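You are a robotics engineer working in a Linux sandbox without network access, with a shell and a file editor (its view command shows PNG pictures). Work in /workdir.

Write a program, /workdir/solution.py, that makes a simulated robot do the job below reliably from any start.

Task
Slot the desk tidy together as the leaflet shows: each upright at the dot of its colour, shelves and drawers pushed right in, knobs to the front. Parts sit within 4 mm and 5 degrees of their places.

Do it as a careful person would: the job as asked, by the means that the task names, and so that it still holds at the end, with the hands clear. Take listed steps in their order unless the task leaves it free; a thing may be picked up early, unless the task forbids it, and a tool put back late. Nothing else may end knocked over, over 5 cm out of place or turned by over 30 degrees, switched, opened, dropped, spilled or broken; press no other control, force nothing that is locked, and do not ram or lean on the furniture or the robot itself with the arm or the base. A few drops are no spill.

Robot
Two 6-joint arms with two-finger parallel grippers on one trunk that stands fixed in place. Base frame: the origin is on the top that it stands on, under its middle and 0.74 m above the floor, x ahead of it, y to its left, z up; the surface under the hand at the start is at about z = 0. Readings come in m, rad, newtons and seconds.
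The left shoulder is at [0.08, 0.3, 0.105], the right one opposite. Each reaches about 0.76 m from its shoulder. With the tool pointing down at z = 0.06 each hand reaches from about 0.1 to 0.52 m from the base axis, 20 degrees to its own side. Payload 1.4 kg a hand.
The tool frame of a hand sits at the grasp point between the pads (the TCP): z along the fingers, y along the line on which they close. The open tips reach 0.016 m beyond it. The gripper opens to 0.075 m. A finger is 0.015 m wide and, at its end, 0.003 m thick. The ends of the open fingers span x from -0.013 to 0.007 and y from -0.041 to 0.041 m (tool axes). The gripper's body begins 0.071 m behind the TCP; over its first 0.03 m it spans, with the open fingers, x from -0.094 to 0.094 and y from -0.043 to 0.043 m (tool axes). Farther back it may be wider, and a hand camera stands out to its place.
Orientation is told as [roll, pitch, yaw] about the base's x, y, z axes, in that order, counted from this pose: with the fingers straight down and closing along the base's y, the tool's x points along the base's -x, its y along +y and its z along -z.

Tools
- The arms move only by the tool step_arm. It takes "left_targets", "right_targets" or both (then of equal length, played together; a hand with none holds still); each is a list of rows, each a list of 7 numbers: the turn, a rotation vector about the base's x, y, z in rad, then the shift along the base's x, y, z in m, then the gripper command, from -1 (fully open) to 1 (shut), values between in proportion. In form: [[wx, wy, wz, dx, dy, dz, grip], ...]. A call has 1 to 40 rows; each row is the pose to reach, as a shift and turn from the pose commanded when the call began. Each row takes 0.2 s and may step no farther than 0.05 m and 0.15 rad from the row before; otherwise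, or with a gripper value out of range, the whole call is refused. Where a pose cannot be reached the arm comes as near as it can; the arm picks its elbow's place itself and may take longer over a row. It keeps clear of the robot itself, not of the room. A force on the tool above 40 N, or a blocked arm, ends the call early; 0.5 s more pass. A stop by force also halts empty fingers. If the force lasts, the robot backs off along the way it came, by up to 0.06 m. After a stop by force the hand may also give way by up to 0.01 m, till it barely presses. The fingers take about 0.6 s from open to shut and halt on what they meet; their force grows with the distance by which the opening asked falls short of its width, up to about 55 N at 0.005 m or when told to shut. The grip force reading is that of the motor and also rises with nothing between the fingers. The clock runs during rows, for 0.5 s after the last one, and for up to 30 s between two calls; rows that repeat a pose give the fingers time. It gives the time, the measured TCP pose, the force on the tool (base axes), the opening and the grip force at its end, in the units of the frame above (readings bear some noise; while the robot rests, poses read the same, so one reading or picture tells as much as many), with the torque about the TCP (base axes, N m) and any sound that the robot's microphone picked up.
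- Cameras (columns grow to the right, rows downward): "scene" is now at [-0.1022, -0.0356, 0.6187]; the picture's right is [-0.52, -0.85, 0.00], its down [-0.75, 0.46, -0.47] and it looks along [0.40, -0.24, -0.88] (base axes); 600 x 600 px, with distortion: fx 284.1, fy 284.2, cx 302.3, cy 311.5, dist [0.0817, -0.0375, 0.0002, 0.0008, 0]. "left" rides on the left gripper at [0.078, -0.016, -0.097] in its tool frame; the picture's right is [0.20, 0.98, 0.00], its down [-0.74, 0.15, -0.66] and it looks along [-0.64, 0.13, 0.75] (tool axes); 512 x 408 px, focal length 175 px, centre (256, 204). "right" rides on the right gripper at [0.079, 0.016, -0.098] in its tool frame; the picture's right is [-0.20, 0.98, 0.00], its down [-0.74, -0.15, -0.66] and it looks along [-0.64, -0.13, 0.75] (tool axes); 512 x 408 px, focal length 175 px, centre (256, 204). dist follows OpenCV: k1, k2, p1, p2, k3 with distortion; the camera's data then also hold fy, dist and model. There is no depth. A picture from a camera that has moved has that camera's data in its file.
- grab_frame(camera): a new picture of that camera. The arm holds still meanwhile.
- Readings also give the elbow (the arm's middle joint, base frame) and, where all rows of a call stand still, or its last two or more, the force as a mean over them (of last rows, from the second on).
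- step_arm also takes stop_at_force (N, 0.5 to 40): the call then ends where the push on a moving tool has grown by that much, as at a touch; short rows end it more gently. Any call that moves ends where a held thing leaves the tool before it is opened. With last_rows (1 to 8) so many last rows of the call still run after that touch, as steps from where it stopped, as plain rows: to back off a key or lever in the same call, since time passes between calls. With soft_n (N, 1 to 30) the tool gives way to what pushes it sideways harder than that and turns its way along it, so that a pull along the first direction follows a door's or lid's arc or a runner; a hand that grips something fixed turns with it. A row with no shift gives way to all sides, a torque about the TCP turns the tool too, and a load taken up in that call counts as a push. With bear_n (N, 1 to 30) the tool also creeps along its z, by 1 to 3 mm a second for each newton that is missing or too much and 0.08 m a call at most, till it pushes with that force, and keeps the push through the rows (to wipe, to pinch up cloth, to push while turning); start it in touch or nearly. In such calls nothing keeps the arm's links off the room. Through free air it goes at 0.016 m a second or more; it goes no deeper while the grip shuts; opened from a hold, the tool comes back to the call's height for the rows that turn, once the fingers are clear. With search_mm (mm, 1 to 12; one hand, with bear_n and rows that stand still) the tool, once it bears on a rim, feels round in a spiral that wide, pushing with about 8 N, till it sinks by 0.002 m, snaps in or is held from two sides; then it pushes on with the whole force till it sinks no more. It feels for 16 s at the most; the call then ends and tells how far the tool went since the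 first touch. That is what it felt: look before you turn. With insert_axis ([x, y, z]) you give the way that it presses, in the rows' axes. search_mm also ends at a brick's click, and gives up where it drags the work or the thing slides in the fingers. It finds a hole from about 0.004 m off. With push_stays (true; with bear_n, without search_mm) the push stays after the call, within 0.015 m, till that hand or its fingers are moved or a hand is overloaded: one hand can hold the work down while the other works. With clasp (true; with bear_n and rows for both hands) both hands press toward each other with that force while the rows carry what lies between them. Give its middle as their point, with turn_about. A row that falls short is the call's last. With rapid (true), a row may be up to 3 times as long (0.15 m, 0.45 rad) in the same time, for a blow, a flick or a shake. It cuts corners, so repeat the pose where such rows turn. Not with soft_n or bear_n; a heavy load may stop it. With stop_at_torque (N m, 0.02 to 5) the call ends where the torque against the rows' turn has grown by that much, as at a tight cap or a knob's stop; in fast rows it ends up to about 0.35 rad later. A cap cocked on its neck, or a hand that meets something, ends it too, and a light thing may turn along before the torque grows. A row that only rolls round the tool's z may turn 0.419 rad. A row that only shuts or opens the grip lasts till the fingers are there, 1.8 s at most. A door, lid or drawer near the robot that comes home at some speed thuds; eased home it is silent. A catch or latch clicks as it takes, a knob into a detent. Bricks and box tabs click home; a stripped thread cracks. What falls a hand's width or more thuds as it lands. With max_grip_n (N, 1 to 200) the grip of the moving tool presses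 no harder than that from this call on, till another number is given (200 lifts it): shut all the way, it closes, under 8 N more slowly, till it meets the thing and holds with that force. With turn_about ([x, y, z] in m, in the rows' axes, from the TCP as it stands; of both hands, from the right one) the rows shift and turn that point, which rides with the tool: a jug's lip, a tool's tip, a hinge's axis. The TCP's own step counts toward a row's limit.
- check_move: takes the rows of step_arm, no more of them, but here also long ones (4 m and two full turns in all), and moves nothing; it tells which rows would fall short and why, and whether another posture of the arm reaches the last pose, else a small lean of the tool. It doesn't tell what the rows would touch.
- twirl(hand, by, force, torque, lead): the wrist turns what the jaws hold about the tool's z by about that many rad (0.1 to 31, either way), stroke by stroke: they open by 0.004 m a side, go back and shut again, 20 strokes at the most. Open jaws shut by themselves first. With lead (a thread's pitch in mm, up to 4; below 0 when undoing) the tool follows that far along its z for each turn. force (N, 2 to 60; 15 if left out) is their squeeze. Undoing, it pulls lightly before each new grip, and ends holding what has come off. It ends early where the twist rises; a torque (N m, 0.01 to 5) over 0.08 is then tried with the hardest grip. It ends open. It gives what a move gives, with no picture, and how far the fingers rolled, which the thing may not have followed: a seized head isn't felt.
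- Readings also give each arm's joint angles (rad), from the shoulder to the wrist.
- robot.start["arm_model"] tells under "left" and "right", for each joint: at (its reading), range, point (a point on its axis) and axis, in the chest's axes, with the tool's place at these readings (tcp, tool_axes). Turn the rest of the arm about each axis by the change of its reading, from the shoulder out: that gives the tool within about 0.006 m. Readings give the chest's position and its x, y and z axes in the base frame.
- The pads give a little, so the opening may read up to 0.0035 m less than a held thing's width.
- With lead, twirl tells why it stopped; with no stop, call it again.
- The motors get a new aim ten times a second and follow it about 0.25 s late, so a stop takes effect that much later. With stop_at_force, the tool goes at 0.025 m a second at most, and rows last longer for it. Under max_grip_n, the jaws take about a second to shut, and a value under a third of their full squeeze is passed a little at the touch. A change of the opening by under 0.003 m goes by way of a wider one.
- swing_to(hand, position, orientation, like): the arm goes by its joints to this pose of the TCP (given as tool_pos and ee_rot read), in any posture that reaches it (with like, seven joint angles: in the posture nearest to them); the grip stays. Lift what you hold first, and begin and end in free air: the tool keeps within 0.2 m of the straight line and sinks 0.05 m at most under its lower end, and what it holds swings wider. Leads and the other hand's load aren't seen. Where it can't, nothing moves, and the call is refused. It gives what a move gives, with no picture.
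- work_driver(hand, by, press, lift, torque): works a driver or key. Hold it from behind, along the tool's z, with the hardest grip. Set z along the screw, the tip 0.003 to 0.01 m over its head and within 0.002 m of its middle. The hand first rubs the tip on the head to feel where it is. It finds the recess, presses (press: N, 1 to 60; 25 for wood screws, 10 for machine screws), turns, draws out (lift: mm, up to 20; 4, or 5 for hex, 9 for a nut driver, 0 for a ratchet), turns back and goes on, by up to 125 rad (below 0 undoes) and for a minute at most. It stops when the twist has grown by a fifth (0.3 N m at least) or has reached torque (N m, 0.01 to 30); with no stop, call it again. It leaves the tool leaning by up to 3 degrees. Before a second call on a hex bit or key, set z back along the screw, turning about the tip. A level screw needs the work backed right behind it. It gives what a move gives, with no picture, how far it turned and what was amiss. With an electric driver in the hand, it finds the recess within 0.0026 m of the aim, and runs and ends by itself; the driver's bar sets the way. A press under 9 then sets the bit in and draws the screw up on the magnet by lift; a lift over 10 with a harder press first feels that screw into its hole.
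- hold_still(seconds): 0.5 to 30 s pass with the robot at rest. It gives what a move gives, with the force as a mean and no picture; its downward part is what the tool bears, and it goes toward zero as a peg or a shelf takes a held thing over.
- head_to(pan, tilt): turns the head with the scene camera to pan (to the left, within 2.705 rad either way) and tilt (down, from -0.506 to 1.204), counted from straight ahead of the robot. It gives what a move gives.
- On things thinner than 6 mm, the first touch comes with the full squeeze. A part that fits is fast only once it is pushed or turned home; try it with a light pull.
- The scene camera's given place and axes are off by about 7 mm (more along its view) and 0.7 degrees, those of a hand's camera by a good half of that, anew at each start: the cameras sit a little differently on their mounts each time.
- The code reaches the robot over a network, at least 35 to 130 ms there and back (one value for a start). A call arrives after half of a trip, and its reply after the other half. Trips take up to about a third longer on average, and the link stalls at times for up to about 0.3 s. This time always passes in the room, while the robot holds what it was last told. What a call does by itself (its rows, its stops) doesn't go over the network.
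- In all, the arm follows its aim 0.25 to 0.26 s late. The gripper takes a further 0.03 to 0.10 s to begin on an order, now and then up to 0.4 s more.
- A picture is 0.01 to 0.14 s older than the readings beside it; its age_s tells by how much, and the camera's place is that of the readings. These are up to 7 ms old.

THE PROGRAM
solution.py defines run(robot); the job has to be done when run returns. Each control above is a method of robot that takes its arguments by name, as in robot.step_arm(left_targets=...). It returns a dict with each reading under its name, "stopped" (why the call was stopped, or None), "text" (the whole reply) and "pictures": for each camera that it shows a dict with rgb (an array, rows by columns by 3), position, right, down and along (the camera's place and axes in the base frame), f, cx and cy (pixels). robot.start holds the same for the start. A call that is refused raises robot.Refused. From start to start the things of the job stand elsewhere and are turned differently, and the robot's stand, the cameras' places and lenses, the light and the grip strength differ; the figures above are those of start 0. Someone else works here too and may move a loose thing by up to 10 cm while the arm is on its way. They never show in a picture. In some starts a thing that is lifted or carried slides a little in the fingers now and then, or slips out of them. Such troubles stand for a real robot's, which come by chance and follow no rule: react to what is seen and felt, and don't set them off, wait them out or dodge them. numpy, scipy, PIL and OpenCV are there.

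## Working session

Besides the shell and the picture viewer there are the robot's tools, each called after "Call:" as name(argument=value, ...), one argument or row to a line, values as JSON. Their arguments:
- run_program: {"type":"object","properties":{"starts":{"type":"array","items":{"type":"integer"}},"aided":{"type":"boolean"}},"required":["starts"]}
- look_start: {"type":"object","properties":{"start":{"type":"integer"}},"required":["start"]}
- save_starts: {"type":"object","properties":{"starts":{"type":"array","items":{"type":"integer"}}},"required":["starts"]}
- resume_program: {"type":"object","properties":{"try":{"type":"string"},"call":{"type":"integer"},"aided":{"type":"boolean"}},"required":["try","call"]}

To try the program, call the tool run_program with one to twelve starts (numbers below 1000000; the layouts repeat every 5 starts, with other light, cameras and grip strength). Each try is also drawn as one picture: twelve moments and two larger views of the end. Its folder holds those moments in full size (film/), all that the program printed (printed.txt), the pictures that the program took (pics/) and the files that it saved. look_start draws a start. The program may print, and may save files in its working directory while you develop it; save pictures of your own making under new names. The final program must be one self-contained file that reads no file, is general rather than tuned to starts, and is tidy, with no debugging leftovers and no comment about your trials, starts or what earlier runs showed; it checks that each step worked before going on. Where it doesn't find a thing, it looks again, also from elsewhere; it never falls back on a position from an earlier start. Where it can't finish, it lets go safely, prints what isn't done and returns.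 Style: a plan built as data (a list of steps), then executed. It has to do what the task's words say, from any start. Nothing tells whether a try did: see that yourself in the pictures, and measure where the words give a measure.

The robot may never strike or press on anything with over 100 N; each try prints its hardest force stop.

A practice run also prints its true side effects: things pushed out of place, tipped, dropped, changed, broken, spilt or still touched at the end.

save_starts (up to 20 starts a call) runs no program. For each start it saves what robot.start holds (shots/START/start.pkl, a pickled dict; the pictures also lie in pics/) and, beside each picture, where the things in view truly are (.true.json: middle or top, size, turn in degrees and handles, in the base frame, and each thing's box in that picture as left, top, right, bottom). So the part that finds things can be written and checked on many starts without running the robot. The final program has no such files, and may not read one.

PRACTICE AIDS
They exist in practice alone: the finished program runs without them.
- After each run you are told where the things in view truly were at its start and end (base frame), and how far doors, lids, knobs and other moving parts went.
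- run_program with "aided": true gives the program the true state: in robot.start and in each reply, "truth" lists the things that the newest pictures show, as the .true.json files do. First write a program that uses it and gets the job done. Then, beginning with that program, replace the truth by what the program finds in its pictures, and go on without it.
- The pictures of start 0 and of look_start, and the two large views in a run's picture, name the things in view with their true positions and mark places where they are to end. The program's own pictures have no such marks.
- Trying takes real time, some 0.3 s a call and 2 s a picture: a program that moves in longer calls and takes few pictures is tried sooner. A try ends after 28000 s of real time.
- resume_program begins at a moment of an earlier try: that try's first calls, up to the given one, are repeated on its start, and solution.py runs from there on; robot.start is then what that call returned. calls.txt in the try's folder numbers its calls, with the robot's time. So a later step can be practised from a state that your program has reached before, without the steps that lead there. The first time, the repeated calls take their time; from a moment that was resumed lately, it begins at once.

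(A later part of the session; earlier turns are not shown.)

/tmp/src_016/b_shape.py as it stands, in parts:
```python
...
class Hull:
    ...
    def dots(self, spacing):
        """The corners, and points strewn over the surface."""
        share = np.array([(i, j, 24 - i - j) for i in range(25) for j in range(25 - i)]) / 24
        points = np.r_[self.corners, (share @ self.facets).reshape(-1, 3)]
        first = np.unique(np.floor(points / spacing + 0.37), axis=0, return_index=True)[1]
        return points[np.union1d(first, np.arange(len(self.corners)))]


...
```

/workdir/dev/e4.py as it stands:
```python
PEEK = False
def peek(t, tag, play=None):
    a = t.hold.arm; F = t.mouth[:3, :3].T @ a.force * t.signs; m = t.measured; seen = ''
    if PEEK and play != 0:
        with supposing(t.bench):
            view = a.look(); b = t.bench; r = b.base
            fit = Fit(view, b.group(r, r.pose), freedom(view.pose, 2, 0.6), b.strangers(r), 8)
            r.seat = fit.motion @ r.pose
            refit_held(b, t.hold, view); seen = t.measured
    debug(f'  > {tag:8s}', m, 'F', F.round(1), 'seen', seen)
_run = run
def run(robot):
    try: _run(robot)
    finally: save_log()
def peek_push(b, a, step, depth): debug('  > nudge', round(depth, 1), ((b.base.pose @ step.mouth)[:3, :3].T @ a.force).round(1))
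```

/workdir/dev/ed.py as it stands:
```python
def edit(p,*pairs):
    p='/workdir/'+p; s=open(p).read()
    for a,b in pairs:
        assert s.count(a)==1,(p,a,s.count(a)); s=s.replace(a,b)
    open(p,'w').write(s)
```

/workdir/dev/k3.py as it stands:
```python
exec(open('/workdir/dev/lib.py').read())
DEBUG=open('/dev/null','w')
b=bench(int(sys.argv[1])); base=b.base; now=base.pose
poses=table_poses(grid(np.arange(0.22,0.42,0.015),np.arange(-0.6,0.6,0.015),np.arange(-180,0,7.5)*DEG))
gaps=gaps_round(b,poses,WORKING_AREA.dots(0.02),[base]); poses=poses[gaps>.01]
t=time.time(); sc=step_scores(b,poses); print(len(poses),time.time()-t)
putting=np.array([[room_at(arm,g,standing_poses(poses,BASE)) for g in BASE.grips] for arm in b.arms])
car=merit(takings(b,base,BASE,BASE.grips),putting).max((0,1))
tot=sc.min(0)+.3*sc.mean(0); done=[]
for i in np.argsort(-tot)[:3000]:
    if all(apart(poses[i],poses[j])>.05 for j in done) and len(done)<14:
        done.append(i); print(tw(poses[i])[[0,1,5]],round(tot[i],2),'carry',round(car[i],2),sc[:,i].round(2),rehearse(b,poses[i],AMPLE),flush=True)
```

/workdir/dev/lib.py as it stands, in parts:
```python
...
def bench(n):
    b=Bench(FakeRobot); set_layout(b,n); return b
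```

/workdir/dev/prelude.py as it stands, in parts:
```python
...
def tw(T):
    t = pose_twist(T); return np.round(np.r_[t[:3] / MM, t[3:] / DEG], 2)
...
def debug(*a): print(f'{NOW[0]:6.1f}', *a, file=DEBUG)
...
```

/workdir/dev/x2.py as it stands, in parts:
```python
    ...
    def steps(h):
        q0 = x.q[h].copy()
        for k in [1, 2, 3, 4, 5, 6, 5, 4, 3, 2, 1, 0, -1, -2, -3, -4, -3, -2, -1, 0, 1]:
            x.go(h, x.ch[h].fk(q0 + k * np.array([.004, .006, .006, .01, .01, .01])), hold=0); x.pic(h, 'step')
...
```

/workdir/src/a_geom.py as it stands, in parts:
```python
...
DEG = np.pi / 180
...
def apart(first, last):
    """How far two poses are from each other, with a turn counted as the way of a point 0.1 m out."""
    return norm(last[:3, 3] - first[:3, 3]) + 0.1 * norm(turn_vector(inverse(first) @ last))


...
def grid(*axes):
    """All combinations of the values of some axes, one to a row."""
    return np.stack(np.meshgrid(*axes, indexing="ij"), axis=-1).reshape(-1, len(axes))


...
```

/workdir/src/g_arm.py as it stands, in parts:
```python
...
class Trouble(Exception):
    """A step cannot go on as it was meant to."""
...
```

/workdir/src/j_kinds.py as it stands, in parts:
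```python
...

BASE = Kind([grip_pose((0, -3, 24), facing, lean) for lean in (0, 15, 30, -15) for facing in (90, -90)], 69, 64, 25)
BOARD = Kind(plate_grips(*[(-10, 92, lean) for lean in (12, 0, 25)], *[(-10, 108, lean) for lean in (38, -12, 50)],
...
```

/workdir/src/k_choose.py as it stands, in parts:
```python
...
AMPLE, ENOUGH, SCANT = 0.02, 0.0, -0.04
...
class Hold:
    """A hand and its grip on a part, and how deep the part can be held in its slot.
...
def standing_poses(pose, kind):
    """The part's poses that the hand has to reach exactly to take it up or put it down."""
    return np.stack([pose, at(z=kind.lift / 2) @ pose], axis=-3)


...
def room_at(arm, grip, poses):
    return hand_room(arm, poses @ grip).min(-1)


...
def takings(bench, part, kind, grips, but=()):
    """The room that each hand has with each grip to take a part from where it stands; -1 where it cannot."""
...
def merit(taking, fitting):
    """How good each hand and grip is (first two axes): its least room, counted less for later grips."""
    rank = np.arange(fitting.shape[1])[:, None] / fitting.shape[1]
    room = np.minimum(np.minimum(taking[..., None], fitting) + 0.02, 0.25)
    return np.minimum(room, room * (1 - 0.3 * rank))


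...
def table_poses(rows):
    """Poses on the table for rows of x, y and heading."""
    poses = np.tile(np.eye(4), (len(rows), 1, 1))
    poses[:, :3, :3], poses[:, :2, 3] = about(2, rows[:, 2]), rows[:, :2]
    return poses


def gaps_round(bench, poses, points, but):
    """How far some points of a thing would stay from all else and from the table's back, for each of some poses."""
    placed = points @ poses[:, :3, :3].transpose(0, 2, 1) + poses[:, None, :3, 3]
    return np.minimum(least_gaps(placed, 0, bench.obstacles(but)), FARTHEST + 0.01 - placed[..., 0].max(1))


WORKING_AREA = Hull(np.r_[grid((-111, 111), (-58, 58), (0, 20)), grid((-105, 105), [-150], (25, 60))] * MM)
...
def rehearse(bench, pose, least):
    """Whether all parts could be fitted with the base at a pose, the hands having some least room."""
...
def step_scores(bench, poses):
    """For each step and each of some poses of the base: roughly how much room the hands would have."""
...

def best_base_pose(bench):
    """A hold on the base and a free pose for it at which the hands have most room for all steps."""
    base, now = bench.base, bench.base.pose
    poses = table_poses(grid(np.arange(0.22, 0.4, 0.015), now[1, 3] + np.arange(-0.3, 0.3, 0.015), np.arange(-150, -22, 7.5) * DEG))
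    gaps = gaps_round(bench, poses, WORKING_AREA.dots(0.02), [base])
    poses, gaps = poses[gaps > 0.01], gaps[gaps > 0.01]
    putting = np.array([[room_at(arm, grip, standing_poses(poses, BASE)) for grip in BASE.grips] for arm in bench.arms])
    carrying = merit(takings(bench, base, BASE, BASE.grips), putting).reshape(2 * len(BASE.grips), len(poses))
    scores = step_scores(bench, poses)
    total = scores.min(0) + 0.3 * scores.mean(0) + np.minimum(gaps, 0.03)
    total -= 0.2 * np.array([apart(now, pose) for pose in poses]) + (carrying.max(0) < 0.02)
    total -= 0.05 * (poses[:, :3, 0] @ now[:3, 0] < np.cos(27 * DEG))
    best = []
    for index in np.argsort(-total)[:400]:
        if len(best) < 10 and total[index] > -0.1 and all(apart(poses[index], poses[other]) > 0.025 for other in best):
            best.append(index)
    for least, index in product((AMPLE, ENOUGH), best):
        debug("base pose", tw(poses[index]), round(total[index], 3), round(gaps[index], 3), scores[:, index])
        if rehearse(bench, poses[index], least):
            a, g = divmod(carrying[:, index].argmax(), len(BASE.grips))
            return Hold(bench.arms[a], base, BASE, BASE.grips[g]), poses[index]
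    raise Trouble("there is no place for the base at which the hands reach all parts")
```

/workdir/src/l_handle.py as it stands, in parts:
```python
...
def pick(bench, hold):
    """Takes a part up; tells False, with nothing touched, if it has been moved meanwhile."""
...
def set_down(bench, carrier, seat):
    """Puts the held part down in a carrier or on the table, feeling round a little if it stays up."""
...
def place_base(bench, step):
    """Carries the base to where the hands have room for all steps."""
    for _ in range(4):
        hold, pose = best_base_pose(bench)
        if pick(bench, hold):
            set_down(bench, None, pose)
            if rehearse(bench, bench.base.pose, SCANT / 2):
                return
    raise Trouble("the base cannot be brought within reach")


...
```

```bash
cd /workdir/dev; cat lib.py | head -60; cat stub.py; time python3 k3.py 0
```

```text
import glob,pickle,sys,time
for f in sorted(glob.glob('/workdir/src/[a-y]_*.py')): exec(compile(open(f).read(),f,'exec'))
np.set_printoptions(precision=3,suppress=True,linewidth=170)
def load(run): return pickle.load(open(glob.glob(f'/workdir/runs/{run}*/log.pkl')[0],'rb'))
def draw(view,bodies,others=(),s=3,box=None,rot=True,pad=15,gain=1.0):
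    o=Outline(view,bodies,others,2)
    im=np.clip(view.rgb[...,::-1]*gain,0,255).astype(np.uint8)
    if box is None:
        box=[0,0,*view.size] if not o.count else [*np.maximum(o.pixels.min(0)-pad,0).astype(int),*np.minimum(o.pixels.max(0)+pad,view.size).astype(int)]
    c=cv2.resize(im[box[1]:box[3],box[0]:box[2]],None,fx=s,fy=s,interpolation=cv2.INTER_CUBIC)
    if o.count:
        m,_=o.support(np.zeros(o.count),0.8)
        for p,k in zip(o.pixels,m):
            q=((p-box[:2]+0.5)*s-0.5)*8
            cv2.circle(c,(int(q[0]),int(q[1])),8,(0,255,0) if k>0.4 else (0,0,255),-1,cv2.LINE_AA,3)
    return c[::-1,::-1].copy() if rot else c
def show(ims,cols=2,out='/workdir/v/a.png',maxw=1600):
    h=max(i.shape[0] for i in ims); w=max(i.shape[1] for i in ims)
    ims=[cv2.copyMakeBorder(i,0,h-i.shape[0],0,w-i.shape[1],0) for i in ims]
    while len(ims)%cols: ims.append(np.zeros_like(ims[0]))
    im=np.vstack([np.hstack(ims[i:i+cols]) for i in range(0,len(ims),cols)])
    k=min(1,maxw/im.shape[1],maxw/im.shape[0])
    if k<1: im=cv2.resize(im,None,fx=k,fy=k,interpolation=cv2.INTER_AREA)
    cv2.imwrite(out,im)
def tw(T): t=pose_twist(T); return np.round(np.r_[t[:3]/MM,t[3:]/DEG],2)
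exec(open('/workdir/dev/prelude.py').read())
class FakeRobot: start=pickle.load(open('/workdir/shots/3/start.pkl','rb'))
_b=None
def shapes():
    global _b
    if _b is None: _b={k:t.shape for k,t in Bench(FakeRobot).things.items()}
    return _b
def entry(e):
    v=View.__new__(View); v.rgb=(e['rgb'] if e['rgb'].ndim==3 else cv2.imdecode(e['rgb'],1)).astype(np.float32)
    for k in ('focal','centre','dist','read','pose'): setattr(v,k,e[k].copy())
    v.size=np.array(v.rgb.shape[1::-1]); v.blind=np.unpackbits(e['blind']).reshape(v.rgb.shape[:2]).astype(bool)
    S=shapes()
    return v,[(S[n],p) for n,p in e["bodies"] if n in S],[(S[n],p) for n,p in e["others"] if n in S]
import json
def picture(path):
    p=json.load(open(path[:-4]+'.json')); p['rgb']=cv2.imread(path)[...,::-1].copy(); return p
def bench(n):
    b=Bench(FakeRobot); set_layout(b,n); return b
"""kinematic stand-in: python3 stub.py START"""
import sys,pickle,time
import types
mod=types.ModuleType('sol'); sys.modules['sol']=mod; g=mod.__dict__; g['STUB']=1
exec(compile(open('/workdir/solution.py').read(),'/workdir/solution.py','exec'),g); globals().update({k:v for k,v in g.items() if not k.startswith('__')})
BAND=np.array([6,15,15,14,12,12])*1e-3
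class Robot:
    class Refused(Exception): pass
    def __init__(s,n):
        s.start=pickle.load(open(f'/workdir/shots/{n}/start.pkl','rb')); s.r=dict(s.start); s.t=0
        s.pose={h:frame(Rotation.from_euler('xyz',s.r[h+'_ee_rot']).as_matrix()@TOOL_DOWN,s.r[h+'_tool_pos']) for h in HANDS}
        s.q={h:Linkage(h).joints(s.pose[h]) for h in HANDS}
        s.mount={h:inverse(s.pose[h])@View(s.start['pictures'][h]).read for h in HANDS}
        s.thick={h:0 for h in HANDS}; s.looks=0; s.w={}; s.calls=0
    def step_arm(s,**k):
        s.calls+=1
        for h in HANDS:
            if h+'_targets' not in k: continue
            rows=np.array(k[h+'_targets']); assert len(rows)<=40 and np.isfinite(rows).all()
            P=s.pose[h]; prev=P
            for r in rows:
                Q=frame(turn(r[:3])@P[:3,:3],P[:3,3]+r[3:6]); d=pose_twist(inverse(prev)@Q); prev=Q
                assert norm(d[:3])<=.05 and norm(d[3:])<=.15,d
                c=Linkage(h).joints(Q); assert np.isfinite(c).all(); s.q[h]=np.clip(s.q[h],c-BAND,c+BAND)
            s.pose[h]=Q; Q=Linkage(h).pose(s.q[h]); s.t+=.2*len(rows)+.6
            w=(1-r[6])/2*.075
            if w==0 and s.w.get(h,1)>0:
                s.thick[h]=0
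                for t in B[0].known():
                    y=np.linspace(-.036,.036,145); ins=t.shape.hull.distance(apply(inverse(t.pose)@Q,np.c_[0*y,y,0*y+.009]))<0.0002
                    if ins[72]: s.thick[h]=.0634 if t.name=="base" else ins.sum()*.0005-.0007
            s.w[h]=w; s.r.update({h+'_tool_pos':Q[:3,3].tolist(),h+'_ee_rot':Rotation.from_matrix(Q[:3,:3]@TOOL_DOWN).as_euler('xyz').tolist(),h+'_opening':w if w else s.thick[h],'t':s.t})
        return dict(s.r)
    def grab_frame(s,camera):
        s.looks+=1
        p=dict(s.start['pictures'][camera])
        if camera!='scene':
            C=Linkage(camera).pose(s.q[camera])@s.mount[camera]; p.update(position=C[:3,3],right=C[:3,0],down=C[:3,1],along=C[:3,2])
        return {'pictures':{camera:p}}
    def __getattr__(s,k): return lambda **kw: dict(s.r)
class FakeFit(Fit):
    def __init__(s,view,bodies,twists,others=(),reach=10,traced=None):
        s.amounts=np.zeros(twists.shape[1]); s.motion=np.eye(4); s.quality=.9; s.count=300; s.doubt=twists@twists.T*1e-2
g['Fit']=FakeFit
N=int(sys.argv[1]); B=[]
rng=np.random.default_rng(int(sys.argv[2]) if len(sys.argv)>2 else 0); DY=float(sys.argv[3]) if len(sys.argv)>3 else 0
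def locate(self,view,root,area):
    B[:]=[self]; x,y,w=LAYOUTS[root.name][N%5]; e=rng.normal(size=3)*(len(sys.argv)>2)
    return on_table(x+e[0]*.006,y+DY+e[1]*.006,(w+e[2]*6)*DEG)@shift(y=0.006*('drawer' in root.name)),0.9
Bench.locate=locate
def sort_uprights(b,v):
    for c,x in (('green',-57),('red',-19),('blue',19),('yellow',57)): b.things[c+' upright'].seat=at(x)
    return True
def enter(t):
    t.hold.arm.settle(t.tool(t.values(u=0,v=0,skew=0,tilt=0))); t.hold.arm.settle(t.tool(t.values(u=0,v=0,skew=0,tilt=0,w=t.hold.depth))); return True
Tuck.enter=enter
g['depth_in_picture']=lambda b,v,st:(.9,st.kind.depth if st.kind is PANEL else st.depth_of(b.fitted[st].seat))
g['sort_uprights']=sort_uprights; g['keep']=lambda *a:None; g['save_log']=lambda:None
t=time.time(); r=Robot(N); g['run'](r); print('cpu',time.time()-t,'sim',r.t,'looks',r.looks,'calls',r.calls)
6025 5.27593994140625
[325.  180.  -52.5] 0.27 carry 0.03 [0.2  0.22 0.22 0.22 0.23 0.22 0.25 0.24 0.25 0.25 0.25 0.25 0.24] True
[325.  210.  -37.5] 0.27 carry 0.03 [0.2  0.22 0.22 0.22 0.22 0.22 0.25 0.25 0.25 0.25 0.25 0.25 0.24] True
[325.  255.  -22.5] 0.27 carry -0.98 [0.2  0.22 0.22 0.22 0.22 0.22 0.25 0.25 0.22 0.22 0.25 0.25 0.24] True
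[295. 210. -60.] 0.27 carry 0.03 [0.2  0.21 0.22 0.22 0.22 0.2  0.23 0.22 0.24 0.25 0.24 0.25 0.23] True
[310. 255. -45.] 0.27 carry -0.98 [0.2  0.21 0.22 0.22 0.22 0.2  0.23 0.22 0.25 0.24 0.24 0.25 0.24] True
[325. 300. -15.] 0.25 carry -0.98 [0.2  0.22 0.21 0.21 0.21 0.22 0.25 0.22 0.19 0.2  0.24 0.2  0.2 ] True
[310.  345.  -22.5] 0.24 carry -0.98 [0.2  0.21 0.21 0.21 0.21 0.2  0.2  0.18 0.24 0.24 0.2  0.2  0.2 ] False
[310.  300.  -37.5] 0.23 carry -0.98 [0.2  0.21 0.21 0.22 0.22 0.2  0.21 0.16 0.24 0.24 0.2  0.25 0.24] True
[295.  270.   -7.5] 0.19 carry -0.98 [0.13 0.22 0.22 0.22 0.21 0.2  0.18 0.25 0.22 0.16 0.25 0.24 0.21] True
[280. 240. -30.] 0.18 carry 0.03 [0.15 0.22 0.22 0.22 0.22 0.2  0.12 0.19 0.25 0.25 0.24 0.25 0.24] True
[265.  255.  -52.5] 0.18 carry -0.98 [0.2  0.21 0.22 0.22 0.22 0.2  0.12 0.16 0.24 0.25 0.18 0.25 0.23] False
[280.  300.  -22.5] 0.18 carry -0.98 [0.13 0.21 0.22 0.22 0.22 0.2  0.12 0.22 0.22 0.2  0.24 0.25 0.24] True
[250. 360. -15.] 0.18 carry -0.98 [0.18 0.21 0.21 0.21 0.21 0.13 0.12 0.16 0.24 0.2  0.2  0.2  0.2 ] False
[250.  285.  -37.5] 0.17 carry -0.98 [0.12 0.21 0.22 0.22 0.22 0.11 0.12 0.22 0.25 0.22 0.24 0.25 0.24] True
real	0m25.790s
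user	0m27.916s
sys	0m0.404s
```

View /workdir/start0/pics/000_scene.png

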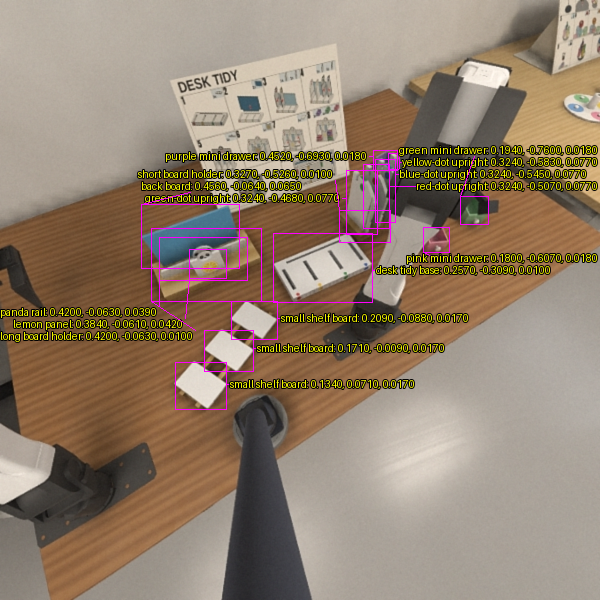

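```bash
cd /workdir/dev; cat > /tmp/p.py <<'EOF'
from ed import edit
src=open('/workdir/src/k_choose.py').read()
old=src[src.index('def best_base_pose(bench):'):]
new='''def base_poses(bench, points, margin):
    """Poses between the arms' stands, or near its present one, at which some points of the base stay free."""
    y = bench.base.pose[1, 3]
    poses = table_poses(grid(np.arange(0.22, 0.4, 0.015), np.arange(min(y, -0.15) - 0.1, max(y, 0.15) + 0.1, 0.015),
                             np.arange(-150, -22, 7.5) * DEG))
    gaps = gaps_round(bench, poses, points, [bench.base])
    return poses[gaps > margin], gaps[gaps > margin]


def carries(bench, poses):
    """For each of some poses: the best hold for carrying the base there, and how good that is."""
    putting = np.array([[room_at(arm, grip, standing_poses(poses, BASE)) for grip in BASE.grips] for arm in bench.arms])
    merits = merit(takings(bench, bench.base, BASE, BASE.grips), putting).reshape(2 * len(BASE.grips), len(poses))
    holds = [Hold(arm, bench.base, BASE, grip) for arm in bench.arms for grip in BASE.grips]
    return [holds[index] for index in merits.argmax(0)], merits.max(0)


def best_base_pose(bench):
    """A free pose for the base at which the hands have most room for all steps."""
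    poses, gaps = base_poses(bench, WORKING_AREA.dots(0.02), 0.01)
    scores = step_scores(bench, poses)
    total = scores.min(0) + 0.3 * scores.mean(0) + np.minimum(gaps, 0.03) - 0.03 * (carries(bench, poses)[1] < 0.03)
    total -= 0.15 * np.array([apart(bench.base.pose, pose) for pose in poses])
    best = []
    for index in np.argsort(-total)[:600]:
        if len(best) < 10 and total[index] > -0.1 and all(apart(poses[index], poses[other]) > 0.03 for other in best):
            best.append(index)
    for least, index in product((AMPLE, ENOUGH), best):
        debug("base pose", tw(poses[index]), round(total[index], 3), round(gaps[index], 3), scores[:, index])
        if rehearse(bench, poses[index], least):
            return poses[index]
    raise Trouble("there is no place for the base at which the hands reach all parts")


def best_carry(bench, goal):
    """A hold on the base and the pose to carry it to: a goal, or else a free one on the way there."""
    poses = np.r_[goal[None], base_poses(bench, bench.base.shape.hull.dots(0.02), 0.02)[0]]
    holds, merits = carries(bench, poses)
    index = np.argmin([apart(pose, goal) for pose in poses] + (merits < 0.03) + 9 * (merits < 0))
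    debug("carry", holds[index].arm.hand, round(merits[index], 2), tw(poses[index]))
    if merits[index] < 0:
        raise Trouble("no hand can carry the base")
    return holds[index], poses[index]

'''
edit('src/k_choose.py',(old,new))
edit('src/l_handle.py',('''        hold, pose = best_base_pose(bench)
        if pick(bench, hold):
            set_down(bench, None, pose)
            if rehearse(bench, bench.base.pose, SCANT / 2):
                return''','''        goal = best_base_pose(bench)
        hold, pose = best_carry(bench, goal)
        if pick(bench, hold):
            set_down(bench, None, pose)
            if apart(pose, goal) < 0.02 and rehearse(bench, bench.base.pose, SCANT / 2):
                return'''))
edit('src/j_kinds.py',('for lean in (0, 15, 30, -15) for facing','for lean in (0, 12, 22, 30, -15) for facing'))
EOF
python3 /tmp/p.py 2>&1 || (cp /tmp/p.py ./p_tmp.py; python3 p_tmp.py; rm p_tmp.py); cat ed.py; ./build.sh dev/e4.py; time ./stubs.sh; grep -h carry /tmp/s[06234].txt
```

```text
Traceback (most recent call last):
  File "/tmp/p.py", line 1, in <module>
    from ed import edit
ModuleNotFoundError: No module named 'ed'
def edit(p,*pairs):
    p='/workdir/'+p; s=open(p).read()
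    for a,b in pairs:
        assert s.count(a)==1,(p,a,s.count(a)); s=s.replace(a,b)
    open(p,'w').write(s)
--- 0: poses tried 1
  27.4 base pose [325. 176.   0.   0.   0. -60.] 0.203 0.013 [0.2  0.22 0.22 0.23 0.23 0.2  0.25 0.25 0.25 0.25 0.25 0.25 0.23]
The desk tidy is together.
cpu 25.349348068237305 sim 1231.2000000000019 looks 141 calls 415
--- 6: poses tried 1
  36.0 base pose [325. 155.   0.   0.   0. -45.] 0.137 0.015 [0.15 0.23 0.23 0.23 0.23 0.1  0.14 0.09 0.13 0.1  0.09 0.25 0.25]
The desk tidy is together.
cpu 21.28721284866333 sim 1189.4000000000024 looks 151 calls 429
--- 2: poses tried 1
  36.6 base pose [325.  95.   0.   0.   0. -75.] 0.139 0.017 [0.12 0.22 0.15 0.23 0.22 0.08 0.16 0.2  0.21 0.21 0.11 0.1  0.25]
The desk tidy is together.
cpu 21.97174382209778 sim 1219.600000000003 looks 156 calls 439
--- 3: poses tried 1
  36.2 base pose [310.  140.    0.    0.    0.  -67.5] 0.16 0.027 [0.1  0.22 0.11 0.23 0.23 0.1  0.18 0.22 0.24 0.25 0.12 0.1  0.25]
The desk tidy is together.
cpu 24.676457405090332 sim 1216.4000000000024 looks 156 calls 444
--- 4: poses tried 2
  37.6 base pose [325.  95.   0.   0.   0. -75.] 0.129 0.039 [0.19 0.22 0.06 0.21 0.2  0.17 0.25 0.22 0.24 0.25 0.11 0.19 0.25]
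The desk tidy is together.
cpu 23.428365230560303 sim 1200.4000000000026 looks 151 calls 426
  27.4 carry right 0.05 [325. 176.   0.   0.   0. -60.]
  36.6 carry left 0.25 [325.  95.   0.   0.   0. -75.]
  36.2 carry left 0.25 [310.  140.    0.    0.    0.  -67.5]
  37.6 carry left 0.25 [325.  95.   0.   0.   0. -75.]
  36.0 carry left 0.25 [325. 155.   0.   0.   0. -45.]
real	1m7.750s
user	1m55.410s
sys	0m2.036s
```

Call:
run_program(
  starts=[20,11,12,13,14],
)

```text
start 20: the program ran to its end; ended at 173 s after 77 calls; force stops 0; side effects: none; picture: runs/018_start20/film.png
truly, at the start (base frame, m): desk tidy base middle [0.257, -0.309, 0.01], turned -95.0 degrees; red-dot upright middle [0.324, -0.507, 0.077], turned -90.0 degrees; yellow-dot upright middle [0.324, -0.583, 0.077], turned -90.0 degrees; green-dot upright middle [0.323, -0.469, 0.077], turned -90.0 degrees; blue-dot upright middle [0.324, -0.545, 0.077], turned -90.0 degrees; back board middle [0.456, -0.064, 0.065], turned -93.0 degrees; panda rail middle [0.42, -0.063, 0.039], turned -93.0 degrees; lemon panel middle [0.384, -0.061, 0.042], turned -93.0 degrees; small shelf board middle [0.134, 0.071, 0.017], turned -65.0 degrees; small shelf board middle [0.171, -0.009, 0.017], turned -65.0 degrees; small shelf board middle [0.209, -0.088, 0.017], turned -65.0 degrees; pink mini drawer middle [0.18, -0.607, 0.018], turned -117.0 degrees; green mini drawer middle [0.194, -0.76, 0.018], turned -120.0 degrees; purple mini drawer middle [0.452, -0.693, 0.018], turned -85.0 degrees; short board holder middle [0.327, -0.526, 0.01], turned -90.0 degrees; long board holder middle [0.42, -0.063, 0.01], turned -93.0 degrees
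truly, at the end (base frame, m): desk tidy base middle [0.257, -0.309, 0.01], turned -95.0 degrees; red-dot upright middle [0.324, -0.507, 0.077], turned -90.0 degrees; yellow-dot upright middle [0.324, -0.583, 0.077], turned -90.0 degrees; green-dot upright middle [0.323, -0.469, 0.077], turned -90.0 degrees; blue-dot upright middle [0.324, -0.545, 0.077], turned -90.0 degrees; back board middle [0.456, -0.064, 0.065], turned -93.0 degrees; panda rail middle [0.42, -0.063, 0.039], turned -93.0 degrees; lemon panel middle [0.384, -0.061, 0.042], turned -93.0 degrees; small shelf board middle [0.134, 0.071, 0.017], turned -65.0 degrees; small shelf board middle [0.171, -0.009, 0.017], turned -65.0 degrees; small shelf board middle [0.209, -0.088, 0.017], turned -65.0 degrees; pink mini drawer middle [0.18, -0.607, 0.018], turned -117.0 degrees; green mini drawer middle [0.194, -0.76, 0.018], turned -120.0 degrees; purple mini drawer middle [0.452, -0.693, 0.018], turned -85.0 degrees; short board holder middle [0.327, -0.526, 0.01], turned -90.0 degrees
Trying again to set the base down within reach: the base is not between the fingers.
Trying again to set the base down within reach: the base is not between the fingers.
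Stopped: the base is not between the fingers. Not done: set the base down within reach; stand the back board in the base; stand the red upright at its dot; stand the yellow upright at its dot; stand the green upright at its dot; stand the blue upright at its dot; slot the panda rail over the uprights; slide the lemon panel down the middle; push in the left shelf; push in the lower right shelf; push in the upper right shelf; push in the pink drawer; push in the mint drawer; push in the purple drawer; check the shelves and drawers

start 11: the program ran to its end; ended at 2477 s after 1220 calls; force stops 0; side effects: none; picture: runs/018_start11/film.png
truly, at the start (base frame, m): desk tidy base middle [0.297, 0.102, 0.01], turned -74.0 degrees; red-dot upright middle [0.307, -0.114, 0.077], turned -65.0 degrees; yellow-dot upright middle [0.34, -0.183, 0.077], turned -65.0 degrees; green-dot upright middle [0.292, -0.08, 0.077], turned -65.0 degrees; blue-dot upright middle [0.323, -0.149, 0.077], turned -65.0 degrees; back board middle [0.423, 0.403, 0.065], turned -89.0 degrees; panda rail middle [0.387, 0.402, 0.039], turned -89.0 degrees; lemon panel middle [0.351, 0.402, 0.042], turned -89.0 degrees; small shelf board middle [0.163, 0.462, 0.017], turned -69.0 degrees; small shelf board middle [0.194, 0.38, 0.017], turned -69.0 degrees; small shelf board middle [0.225, 0.297, 0.017], turned -69.0 degrees; pink mini drawer middle [0.205, -0.274, 0.018], turned -92.0 degrees; green mini drawer middle [0.276, -0.393, 0.018], turned -54.0 degrees; purple mini drawer middle [0.416, -0.303, 0.018], turned -103.0 degrees; long board holder middle [0.387, 0.402, 0.01], turned -89.0 degrees; short board holder middle [0.318, -0.13, 0.01], turned -65.0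 degrees
truly, at the end (base frame, m): desk tidy base middle [0.312, 0.149, 0.01], turned -48.0 degrees; red-dot upright middle [0.246, 0.219, 0.077], turned -48.0 degrees; yellow-dot upright middle [0.286, 0.174, 0.077], turned -48.0 degrees; green-dot upright middle [0.334, 0.12, 0.077], turned -48.0 degrees; blue-dot upright middle [0.375, 0.075, 0.077], turned -48.0 degrees; back board middle [0.348, 0.18, 0.065], turned -48.0 degrees; panda rail middle [0.331, 0.166, 0.154], turned -48.0 degrees; lemon panel middle [0.282, 0.122, 0.057], turned -48.0 degrees; small shelf board middle [0.266, 0.197, 0.061], turned -48.0 degrees; small shelf board middle [0.355, 0.098, 0.061], turned -48.0 degrees; small shelf board middle [0.357, 0.1, 0.106], turned -48.0 degrees; pink mini drawer middle [0.261, 0.193, 0.038], turned -48.0 degrees; green mini drawer middle [0.351, 0.095, 0.038], turned -48.0 degrees; purple mini drawer middle [0.352, 0.096, 0.082], turned -48.0 degrees; shelf rest middle [0.194, 0.38, 0.007], turned -69.0 degrees; long board holder middle [0.387, 0.402, 0.01], turned -89.0 degrees
Trying again to stand the red upright at its dot: the base is not under the hand.
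Trying again to stand the green upright at its dot: the base is not under the hand.
Trying again to push in the purple drawer: the purple drawer does not go in.
The desk tidy is together.

start 12: the program ran to its end; ended at 1988 s after 991 calls; force stops 0; side effects: none; picture: runs/018_start12/film.png
truly, at the start (base frame, m): desk tidy base middle [0.248, 0.089, 0.01], turned -84.0 degrees; red-dot upright middle [0.199, -0.124, 0.077], turned -88.0 degrees; yellow-dot upright middle [0.202, -0.2, 0.077], turned -88.0 degrees; green-dot upright middle [0.197, -0.086, 0.077], turned -88.0 degrees; blue-dot upright middle [0.2, -0.162, 0.077], turned -88.0 degrees; back board middle [0.452, 0.361, 0.065], turned -94.0 degrees; panda rail middle [0.416, 0.364, 0.039], turned -94.0 degrees; lemon panel middle [0.38, 0.366, 0.042], turned -94.0 degrees; small shelf board middle [0.232, 0.453, 0.017], turned -85.0 degrees; small shelf board middle [0.24, 0.366, 0.017], turned -85.0 degrees; small shelf board middle [0.248, 0.278, 0.017], turned -85.0 degrees; pink mini drawer middle [0.224, -0.276, 0.018], turned -92.0 degrees; green mini drawer middle [0.199, -0.367, 0.018], turned -89.0 degrees; purple mini drawer middle [0.362, -0.252, 0.018], turned -83.0 degrees; long board holder middle [0.416, 0.364, 0.01], turned -94.0 degrees; shelf rest middle [0.24, 0.366, 0.007], turned -85.0 degrees
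truly, at the end (base frame, m): desk tidy base middle [0.324, 0.093, 0.01], turned -73.0 degrees; red-dot upright middle [0.293, 0.184, 0.077], turned -73.0 degrees; yellow-dot upright middle [0.311, 0.127, 0.077], turned -73.0 degrees; green-dot upright middle [0.332, 0.057, 0.077], turned -73.0 degrees; blue-dot upright middle [0.35, 0.0, 0.077], turned -73.0 degrees; back board middle [0.37, 0.107, 0.065], turned -73.0 degrees; panda rail middle [0.348, 0.1, 0.154], turned -73.0 degrees; lemon panel middle [0.286, 0.081, 0.057], turned -73.0 degrees; small shelf board middle [0.302, 0.156, 0.061], turned -73.0 degrees; small shelf board middle [0.342, 0.028, 0.061], turned -73.0 degrees; small shelf board middle [0.345, 0.029, 0.106], turned -73.0 degrees; pink mini drawer middle [0.298, 0.154, 0.038], turned -73.0 degrees; green mini drawer middle [0.336, 0.027, 0.038], turned -73.0 degrees; purple mini drawer middle [0.336, 0.028, 0.082], turned -73.0 degrees; shelf rest middle [0.24, 0.366, 0.007], turned -85.0 degrees; long board holder middle [0.417, 0.363, 0.01], turned -94.0 degrees
The desk tidy is together.

start 13: the program ran to its end; ended at 1985 s after 995 calls; force stops 0; side effects: none; picture: runs/018_start13/film.png
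truly, at the start (base frame, m): desk tidy base middle [0.247, 0.114, 0.01], turned -91.0 degrees; red-dot upright middle [0.227, -0.102, 0.077], turned -73.0 degrees; yellow-dot upright middle [0.249, -0.175, 0.077], turned -73.0 degrees; green-dot upright middle [0.216, -0.065, 0.077], turned -73.0 degrees; blue-dot upright middle [0.238, -0.138, 0.077], turned -73.0 degrees; back board middle [0.457, 0.387, 0.065], turned -90.0 degrees; panda rail middle [0.421, 0.387, 0.039], turned -90.0 degrees; lemon panel middle [0.385, 0.387, 0.042], turned -90.0 degrees; small shelf board middle [0.203, 0.491, 0.017], turned -77.0 degrees; small shelf board middle [0.223, 0.405, 0.017], turned -77.0 degrees; small shelf board middle [0.244, 0.32, 0.017], turned -77.0 degrees; pink mini drawer middle [0.22, -0.269, 0.018], turned -87.0 degrees; green mini drawer middle [0.197, -0.368, 0.018], turned -118.0 degrees; purple mini drawer middle [0.405, -0.18, 0.018], turned -102.0 degrees; long board holder middle [0.421, 0.387, 0.01], turned -90.0 degrees; shelf rest middle [0.223, 0.405, 0.007], turned -77.0 degrees
truly, at the end (base frame, m): desk tidy base middle [0.313, 0.138, 0.01], turned -67.0 degrees; red-dot upright middle [0.273, 0.226, 0.077], turned -67.0 degrees; yellow-dot upright middle [0.296, 0.17, 0.077], turned -67.0 degrees; green-dot upright middle [0.324, 0.103, 0.077], turned -68.0 degrees; blue-dot upright middle [0.348, 0.047, 0.077], turned -67.0 degrees; back board middle [0.357, 0.156, 0.065], turned -67.0 degrees; panda rail middle [0.336, 0.147, 0.154], turned -67.0 degrees; lemon panel middle [0.276, 0.123, 0.057], turned -68.0 degrees; small shelf board middle [0.285, 0.198, 0.061], turned -67.0 degrees; small shelf board middle [0.337, 0.076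, 0.061], turned -67.0 degrees; small shelf board middle [0.339, 0.077, 0.106], turned -67.0 degrees; pink mini drawer middle [0.28, 0.196, 0.038], turned -67.0 degrees; green mini drawer middle [0.332, 0.073, 0.038], turned -67.0 degrees; purple mini drawer middle [0.331, 0.074, 0.082], turned -68.0 degrees; shelf rest middle [0.223, 0.405, 0.007], turned -77.0 degrees; long board holder middle [0.421, 0.387, 0.01], turned -90.0 degrees
The desk tidy is together.

start 14: the program ran to its end; ended at 1936 s after 1001 calls; force stops 0; side effects: none; picture: runs/018_start14/film.png
truly, at the start (base frame, m): desk tidy base middle [0.259, 0.105, 0.01], turned -112.0 degrees; red-dot upright middle [0.136, -0.113, 0.077], turned -68.0 degrees; yellow-dot upright middle [0.164, -0.184, 0.077], turned -68.0 degrees; green-dot upright middle [0.122, -0.078, 0.077], turned -68.0 degrees; blue-dot upright middle [0.15, -0.148, 0.077], turned -68.0 degrees; back board middle [0.42, 0.413, 0.065], turned -75.0 degrees; panda rail middle [0.386, 0.404, 0.039], turned -75.0 degrees; lemon panel middle [0.351, 0.395, 0.042], turned -75.0 degrees; small shelf board middle [0.209, 0.471, 0.017], turned -101.0 degrees; small shelf board middle [0.192, 0.385, 0.017], turned -101.0 degrees; small shelf board middle [0.175, 0.298, 0.017], turned -101.0 degrees; pink mini drawer middle [0.237, -0.275, 0.018], turned -94.0 degrees; green mini drawer middle [0.254, -0.379, 0.018], turned -55.0 degrees; purple mini drawer middle [0.48, -0.176, 0.018], turned -73.0 degrees; long board holder middle [0.386, 0.404, 0.01], turned -75.0 degrees; desk tidy leaflet middle [0.61, 0.181, 0.133], turned -86.0 degrees
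truly, at the end (base frame, m): desk tidy base middle [0.558, -0.022, 0.01], turned -48.0 degrees; red-dot upright middle [0.491, 0.048, 0.077], turned -48.0 degrees; yellow-dot upright middle [0.531, 0.003, 0.077], turned -48.0 degrees; green-dot upright middle [0.58, -0.052, 0.077], turned -48.0 degrees; blue-dot upright middle [0.62, -0.096, 0.077], turned -48.0 degrees; back board middle [0.592, 0.008, 0.065], turned -48.0 degrees; panda rail middle [0.577, -0.006, 0.154], turned -48.0 degrees; lemon panel middle [0.529, -0.049, 0.057], turned -48.0 degrees; small shelf board middle [0.511, 0.025, 0.061], turned -48.0 degrees; small shelf board middle [0.6, -0.073, 0.061], turned -48.0 degrees; small shelf board middle [0.598, -0.075, 0.106], turned -48.0 degrees; pink mini drawer middle [0.507, 0.021, 0.038], turned -48.0 degrees; green mini drawer middle [0.596, -0.078, 0.038], turned -48.0 degrees; purple mini drawer middle [0.503, -0.122, 0.027], turned -73.0 degrees; shelf rest middle [0.192, 0.385, 0.007], turned -101.0 degrees; long board holder middle [0.386, 0.405, 0.01], turned -75.0 degrees
Trying again to push in the purple drawer: the base is not under the hand.
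Trying again to push in the purple drawer: the purple drawer does not go in.
Stopped: the purple drawer does not go in. Not done: push in the purple drawer; check the shelves and drawers
```

```bash
cd /workdir; ls runs; ls runs/018_start14 | head -40; cat runs/018_start20/debug.txt | tail -60 | cut -c1-180
```

```text
003_start2
004_start4
005_start4
006_start4
007_start3
008_start3
009_start3
010_start3
011_start3
012_start3
013_start2
013_start3
014_start0
014_start2
014_start3
014_start4
014_start6
015_start0
015_start2
015_start3
015_start4
015_start6
016_start0
016_start2
016_start3
016_start4
016_start6
016_start7
016_start8
016_start9
018_start11
018_start12
018_start13
018_start14
018_start20
calls.txt
debug.txt
film
film.png
log.pkl
pics
printed.txt
solution.py
state0.pkl
state1.pkl
state10.pkl
state11.pkl
state12.pkl
state13.pkl
state14.pkl
state2.pkl
state3.pkl
state4.pkl
state5.pkl
state6.pkl
state7.pkl
state8.pkl
state9.pkl
trace.pkl
 138.5    candidate 0.0 0.2 127 [ 158.    5.    0.   -0.   -0. -162.] [ 152.24    0.8     0.33    0.11   -0.16 -155.66]
 138.5    candidate 0.0 0.08 125 [ 153.   25.    0.   -0.   -0. -150.] [ 147.2    21.35   -0.9     0.02    0.   -149.81]
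 138.5    candidate 0.0 0.12 102 [ 245. -241.    0.   -0.   -0. -150.] [ 237.69 -241.87   -1.46    0.12   -0.05 -149.3 ]
 138.5    candidate 0.0 0.14 95 [ 250. -241.    0.   -0.   -0. -126.] [ 249.65 -237.55   -0.08    0.02   -0.2  -120.33]
 138.5 locate mint drawer 0.0 [0. 0. 0. 0. 0. 0.]
 138.5 find head purple drawer 0.0 0 [0. 0. 0. 0. 0. 0.]
 138.5    candidate 0.0 0.21 134 [ 153.   20.    0.   -0.   -0. -162.] [ 153.19    1.77    0.39   -0.14    0.32 -157.75]
 138.5    candidate 0.0 0.11 96 [ 245. -241.    0.   -0.   -0. -150.] [ 240.62 -246.55   -0.6     0.08    0.03 -149.56]
 138.5    candidate 0.0 0.13 95 [ 250. -241.    0.   -0.   -0. -126.] [ 257.73 -240.93    1.69   -0.08    0.05 -124.34]
 138.5    candidate 0.0 0.17 97 [ 250. -241.    0.   -0.   -0. -114.] [ 258.   -248.97    2.73   -0.06    0.1  -105.5 ]
 138.5 locate purple drawer 0.0 [0. 0. 0. 0. 0. 0.]
 138.5 travel right 0.025 2 0.34 [-0.05 -0.47  2.18  1.17  1.57  0.  ]
 144.8 find right base 0.94 693 [ 0.56 -0.25 -0.03 -0.1  -0.07  0.13]
 144.8   learn base 0 0.7
 144.8   offsets [-0.38 -0.12  0.13  0.39 -1.11 -2.26] place [ 255.52 -310.39  -94.94] seen [ 0.17 -0.2   0.01 -0.05 -0.04  0.03]
 144.8 travel right 0.025 2 0.34 [-0.4  -1.    1.9   0.67  1.57  0.  ]
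 149.4 base pose [325.   174.46   0.     0.     0.   -60.  ] 0.203 0.013 [0.2  0.22 0.22 0.23 0.23 0.2  0.25 0.25 0.25 0.25 0.25 0.25 0.21]
 149.4 hold stand the back board in the base back board left 10 14 0.2
 149.4 hold stand the red upright at its dot red upright right 4 14 0.22
 149.4 hold stand the yellow upright at its dot yellow upright right 4 14 0.22
 149.4 hold stand the green upright at its dot green upright right 3 14 0.22
 149.4 hold stand the blue upright at its dot blue upright right 2 14 0.23
 149.4 hold slot the panda rail over the uprights panda rail left 10 14 0.2
 149.4 hold slide the lemon panel down the middle lemon panel left 0 76 0.25
 149.4 push left 0.35 [ 0.15 -0.09 -0.98] [-0.85  0.49 -0.17]
 149.4 hold push in the left shelf shelf 3 right 0 58 0.25
 149.4 push right 0.33 [ 0.    0.87 -0.5 ] [-0.   -0.5  -0.87]
 149.4 hold push in the lower right shelf shelf 2 left 1 42 0.18
 149.4 push right 0.33 [ 0.    0.87 -0.5 ] [-0.   -0.5  -0.87]
 149.4 hold push in the upper right shelf shelf 1 right 0 72 0.25
 149.4 stopover shelf 1 left 0.23 [209.13 -90.01  14.     0.     0.   -65.19]
 149.4 hold push in the upper right shelf shelf 1 left 0 72 0.25
 149.4 push right 0.33 [ 0.    0.87 -0.5 ] [-0.   -0.5  -0.87]
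 149.4 hold push in the pink drawer pink drawer right 0 40 0.25
 149.4 push right 0.31 [ 0.    0.77 -0.64] [-0.   -0.64 -0.77]
 149.4 hold push in the mint drawer mint drawer right 0 40 0.25
 149.4 push right 0.31 [ 0.    0.77 -0.64] [-0.   -0.64 -0.77]
 149.4 hold push in the purple drawer purple drawer right 3 68 0.2
 149.4 push right 0.33 [ 0.    0.87 -0.5 ] [-0.   -0.5  -0.87]
 149.4 carry right 0.04 [325.   174.46   0.     0.     0.   -60.  ]
 149.4 travel right 0.025 2 0.35 [-0.05 -0.5   2.42  0.84  1.59  0.03]
 157.7 find right base 0.94 748 [-0.42  0.02  0.03 -0.01  0.03 -0.07]
 157.7   learn base 0 0.4
 157.7   offsets [-0.39 -0.12  0.14  0.38 -1.11 -2.3 ] place [ 255.54 -310.24  -94.96] seen [-0.18  0.    0.02 -0.01  0.02 -0.02]
 159.1 NOTE None ["right hand out of reach, approached as far as the arm can: row 3 (row 3: the arm would meet the robot's body; short by 0.009 m and 0.0 rad)", "right joints allow
 159.1 find right base 0.93 728 [-0.17  0.04  0.1   0.1   0.03 -0.03]
 159.1   learn base 0 0.4
 159.1   offsets [-0.4  -0.12  0.14  0.42 -1.1  -2.32] place [ 255.34 -310.21  -94.97] seen [-0.09  0.04  0.04  0.06  0.01 -0.01]
 160.2 NOTE None ["right hand out of reach, approached as far as the arm can: row 1 (row 1: the arm would meet the robot's body; short by 0.012 m and 0.017 rad)", "right joints all
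 160.2   settle [  1.36   7.55  66.7  -78.93   0.49   3.05] [0. 0. 0. 0. 0. 0.] 17.23
 160.9 NOTE None ["right hand out of reach, approached as far as the arm can: row 1 (row 1: the arm would meet the robot's body; short by 0.012 m and 0.017 rad)", "right joints all
 160.9   settle [  1.38   7.94  66.1  -78.72   0.5    3.07] [0. 0. 0. 0. 0. 0.] 17.13
 161.7 NOTE None ["right hand out of reach, approached as far as the arm can: row 1 (row 1: the arm would meet the robot's body; short by 0.012 m and 0.017 rad)", "right joints all
 161.7   settle [  1.41   8.33  65.5  -78.52   0.51   3.09] [0. 0. 0. 0. 0. 0.] 17.03
 162.5 NOTE None ["right hand out of reach, approached as far as the arm can: row 1 (row 1: the arm would meet the robot's body; short by 0.013 m and 0.017 rad)", "right joints all
 162.5   settle [  0.83   8.35  65.5  -78.54   0.29   2.56] [0. 0. 0. 0. 0. 0.] 17.02
 163.3 NOTE None ["right hand out of reach, approached as far as the arm can: row 1 (row 1: the arm would meet the robot's body; short by 0.01 m and 0.017 rad)", "right joints allo
 164.9 gripped base [13.23  0.56 31.02 -0.12 -0.39  0.1 ] 0.0
 164.9 grip 0.0
 168.5 travel right 0.025 2 0.36 [-0.4  -1.    1.9   0.67  1.57  0.  ]
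```

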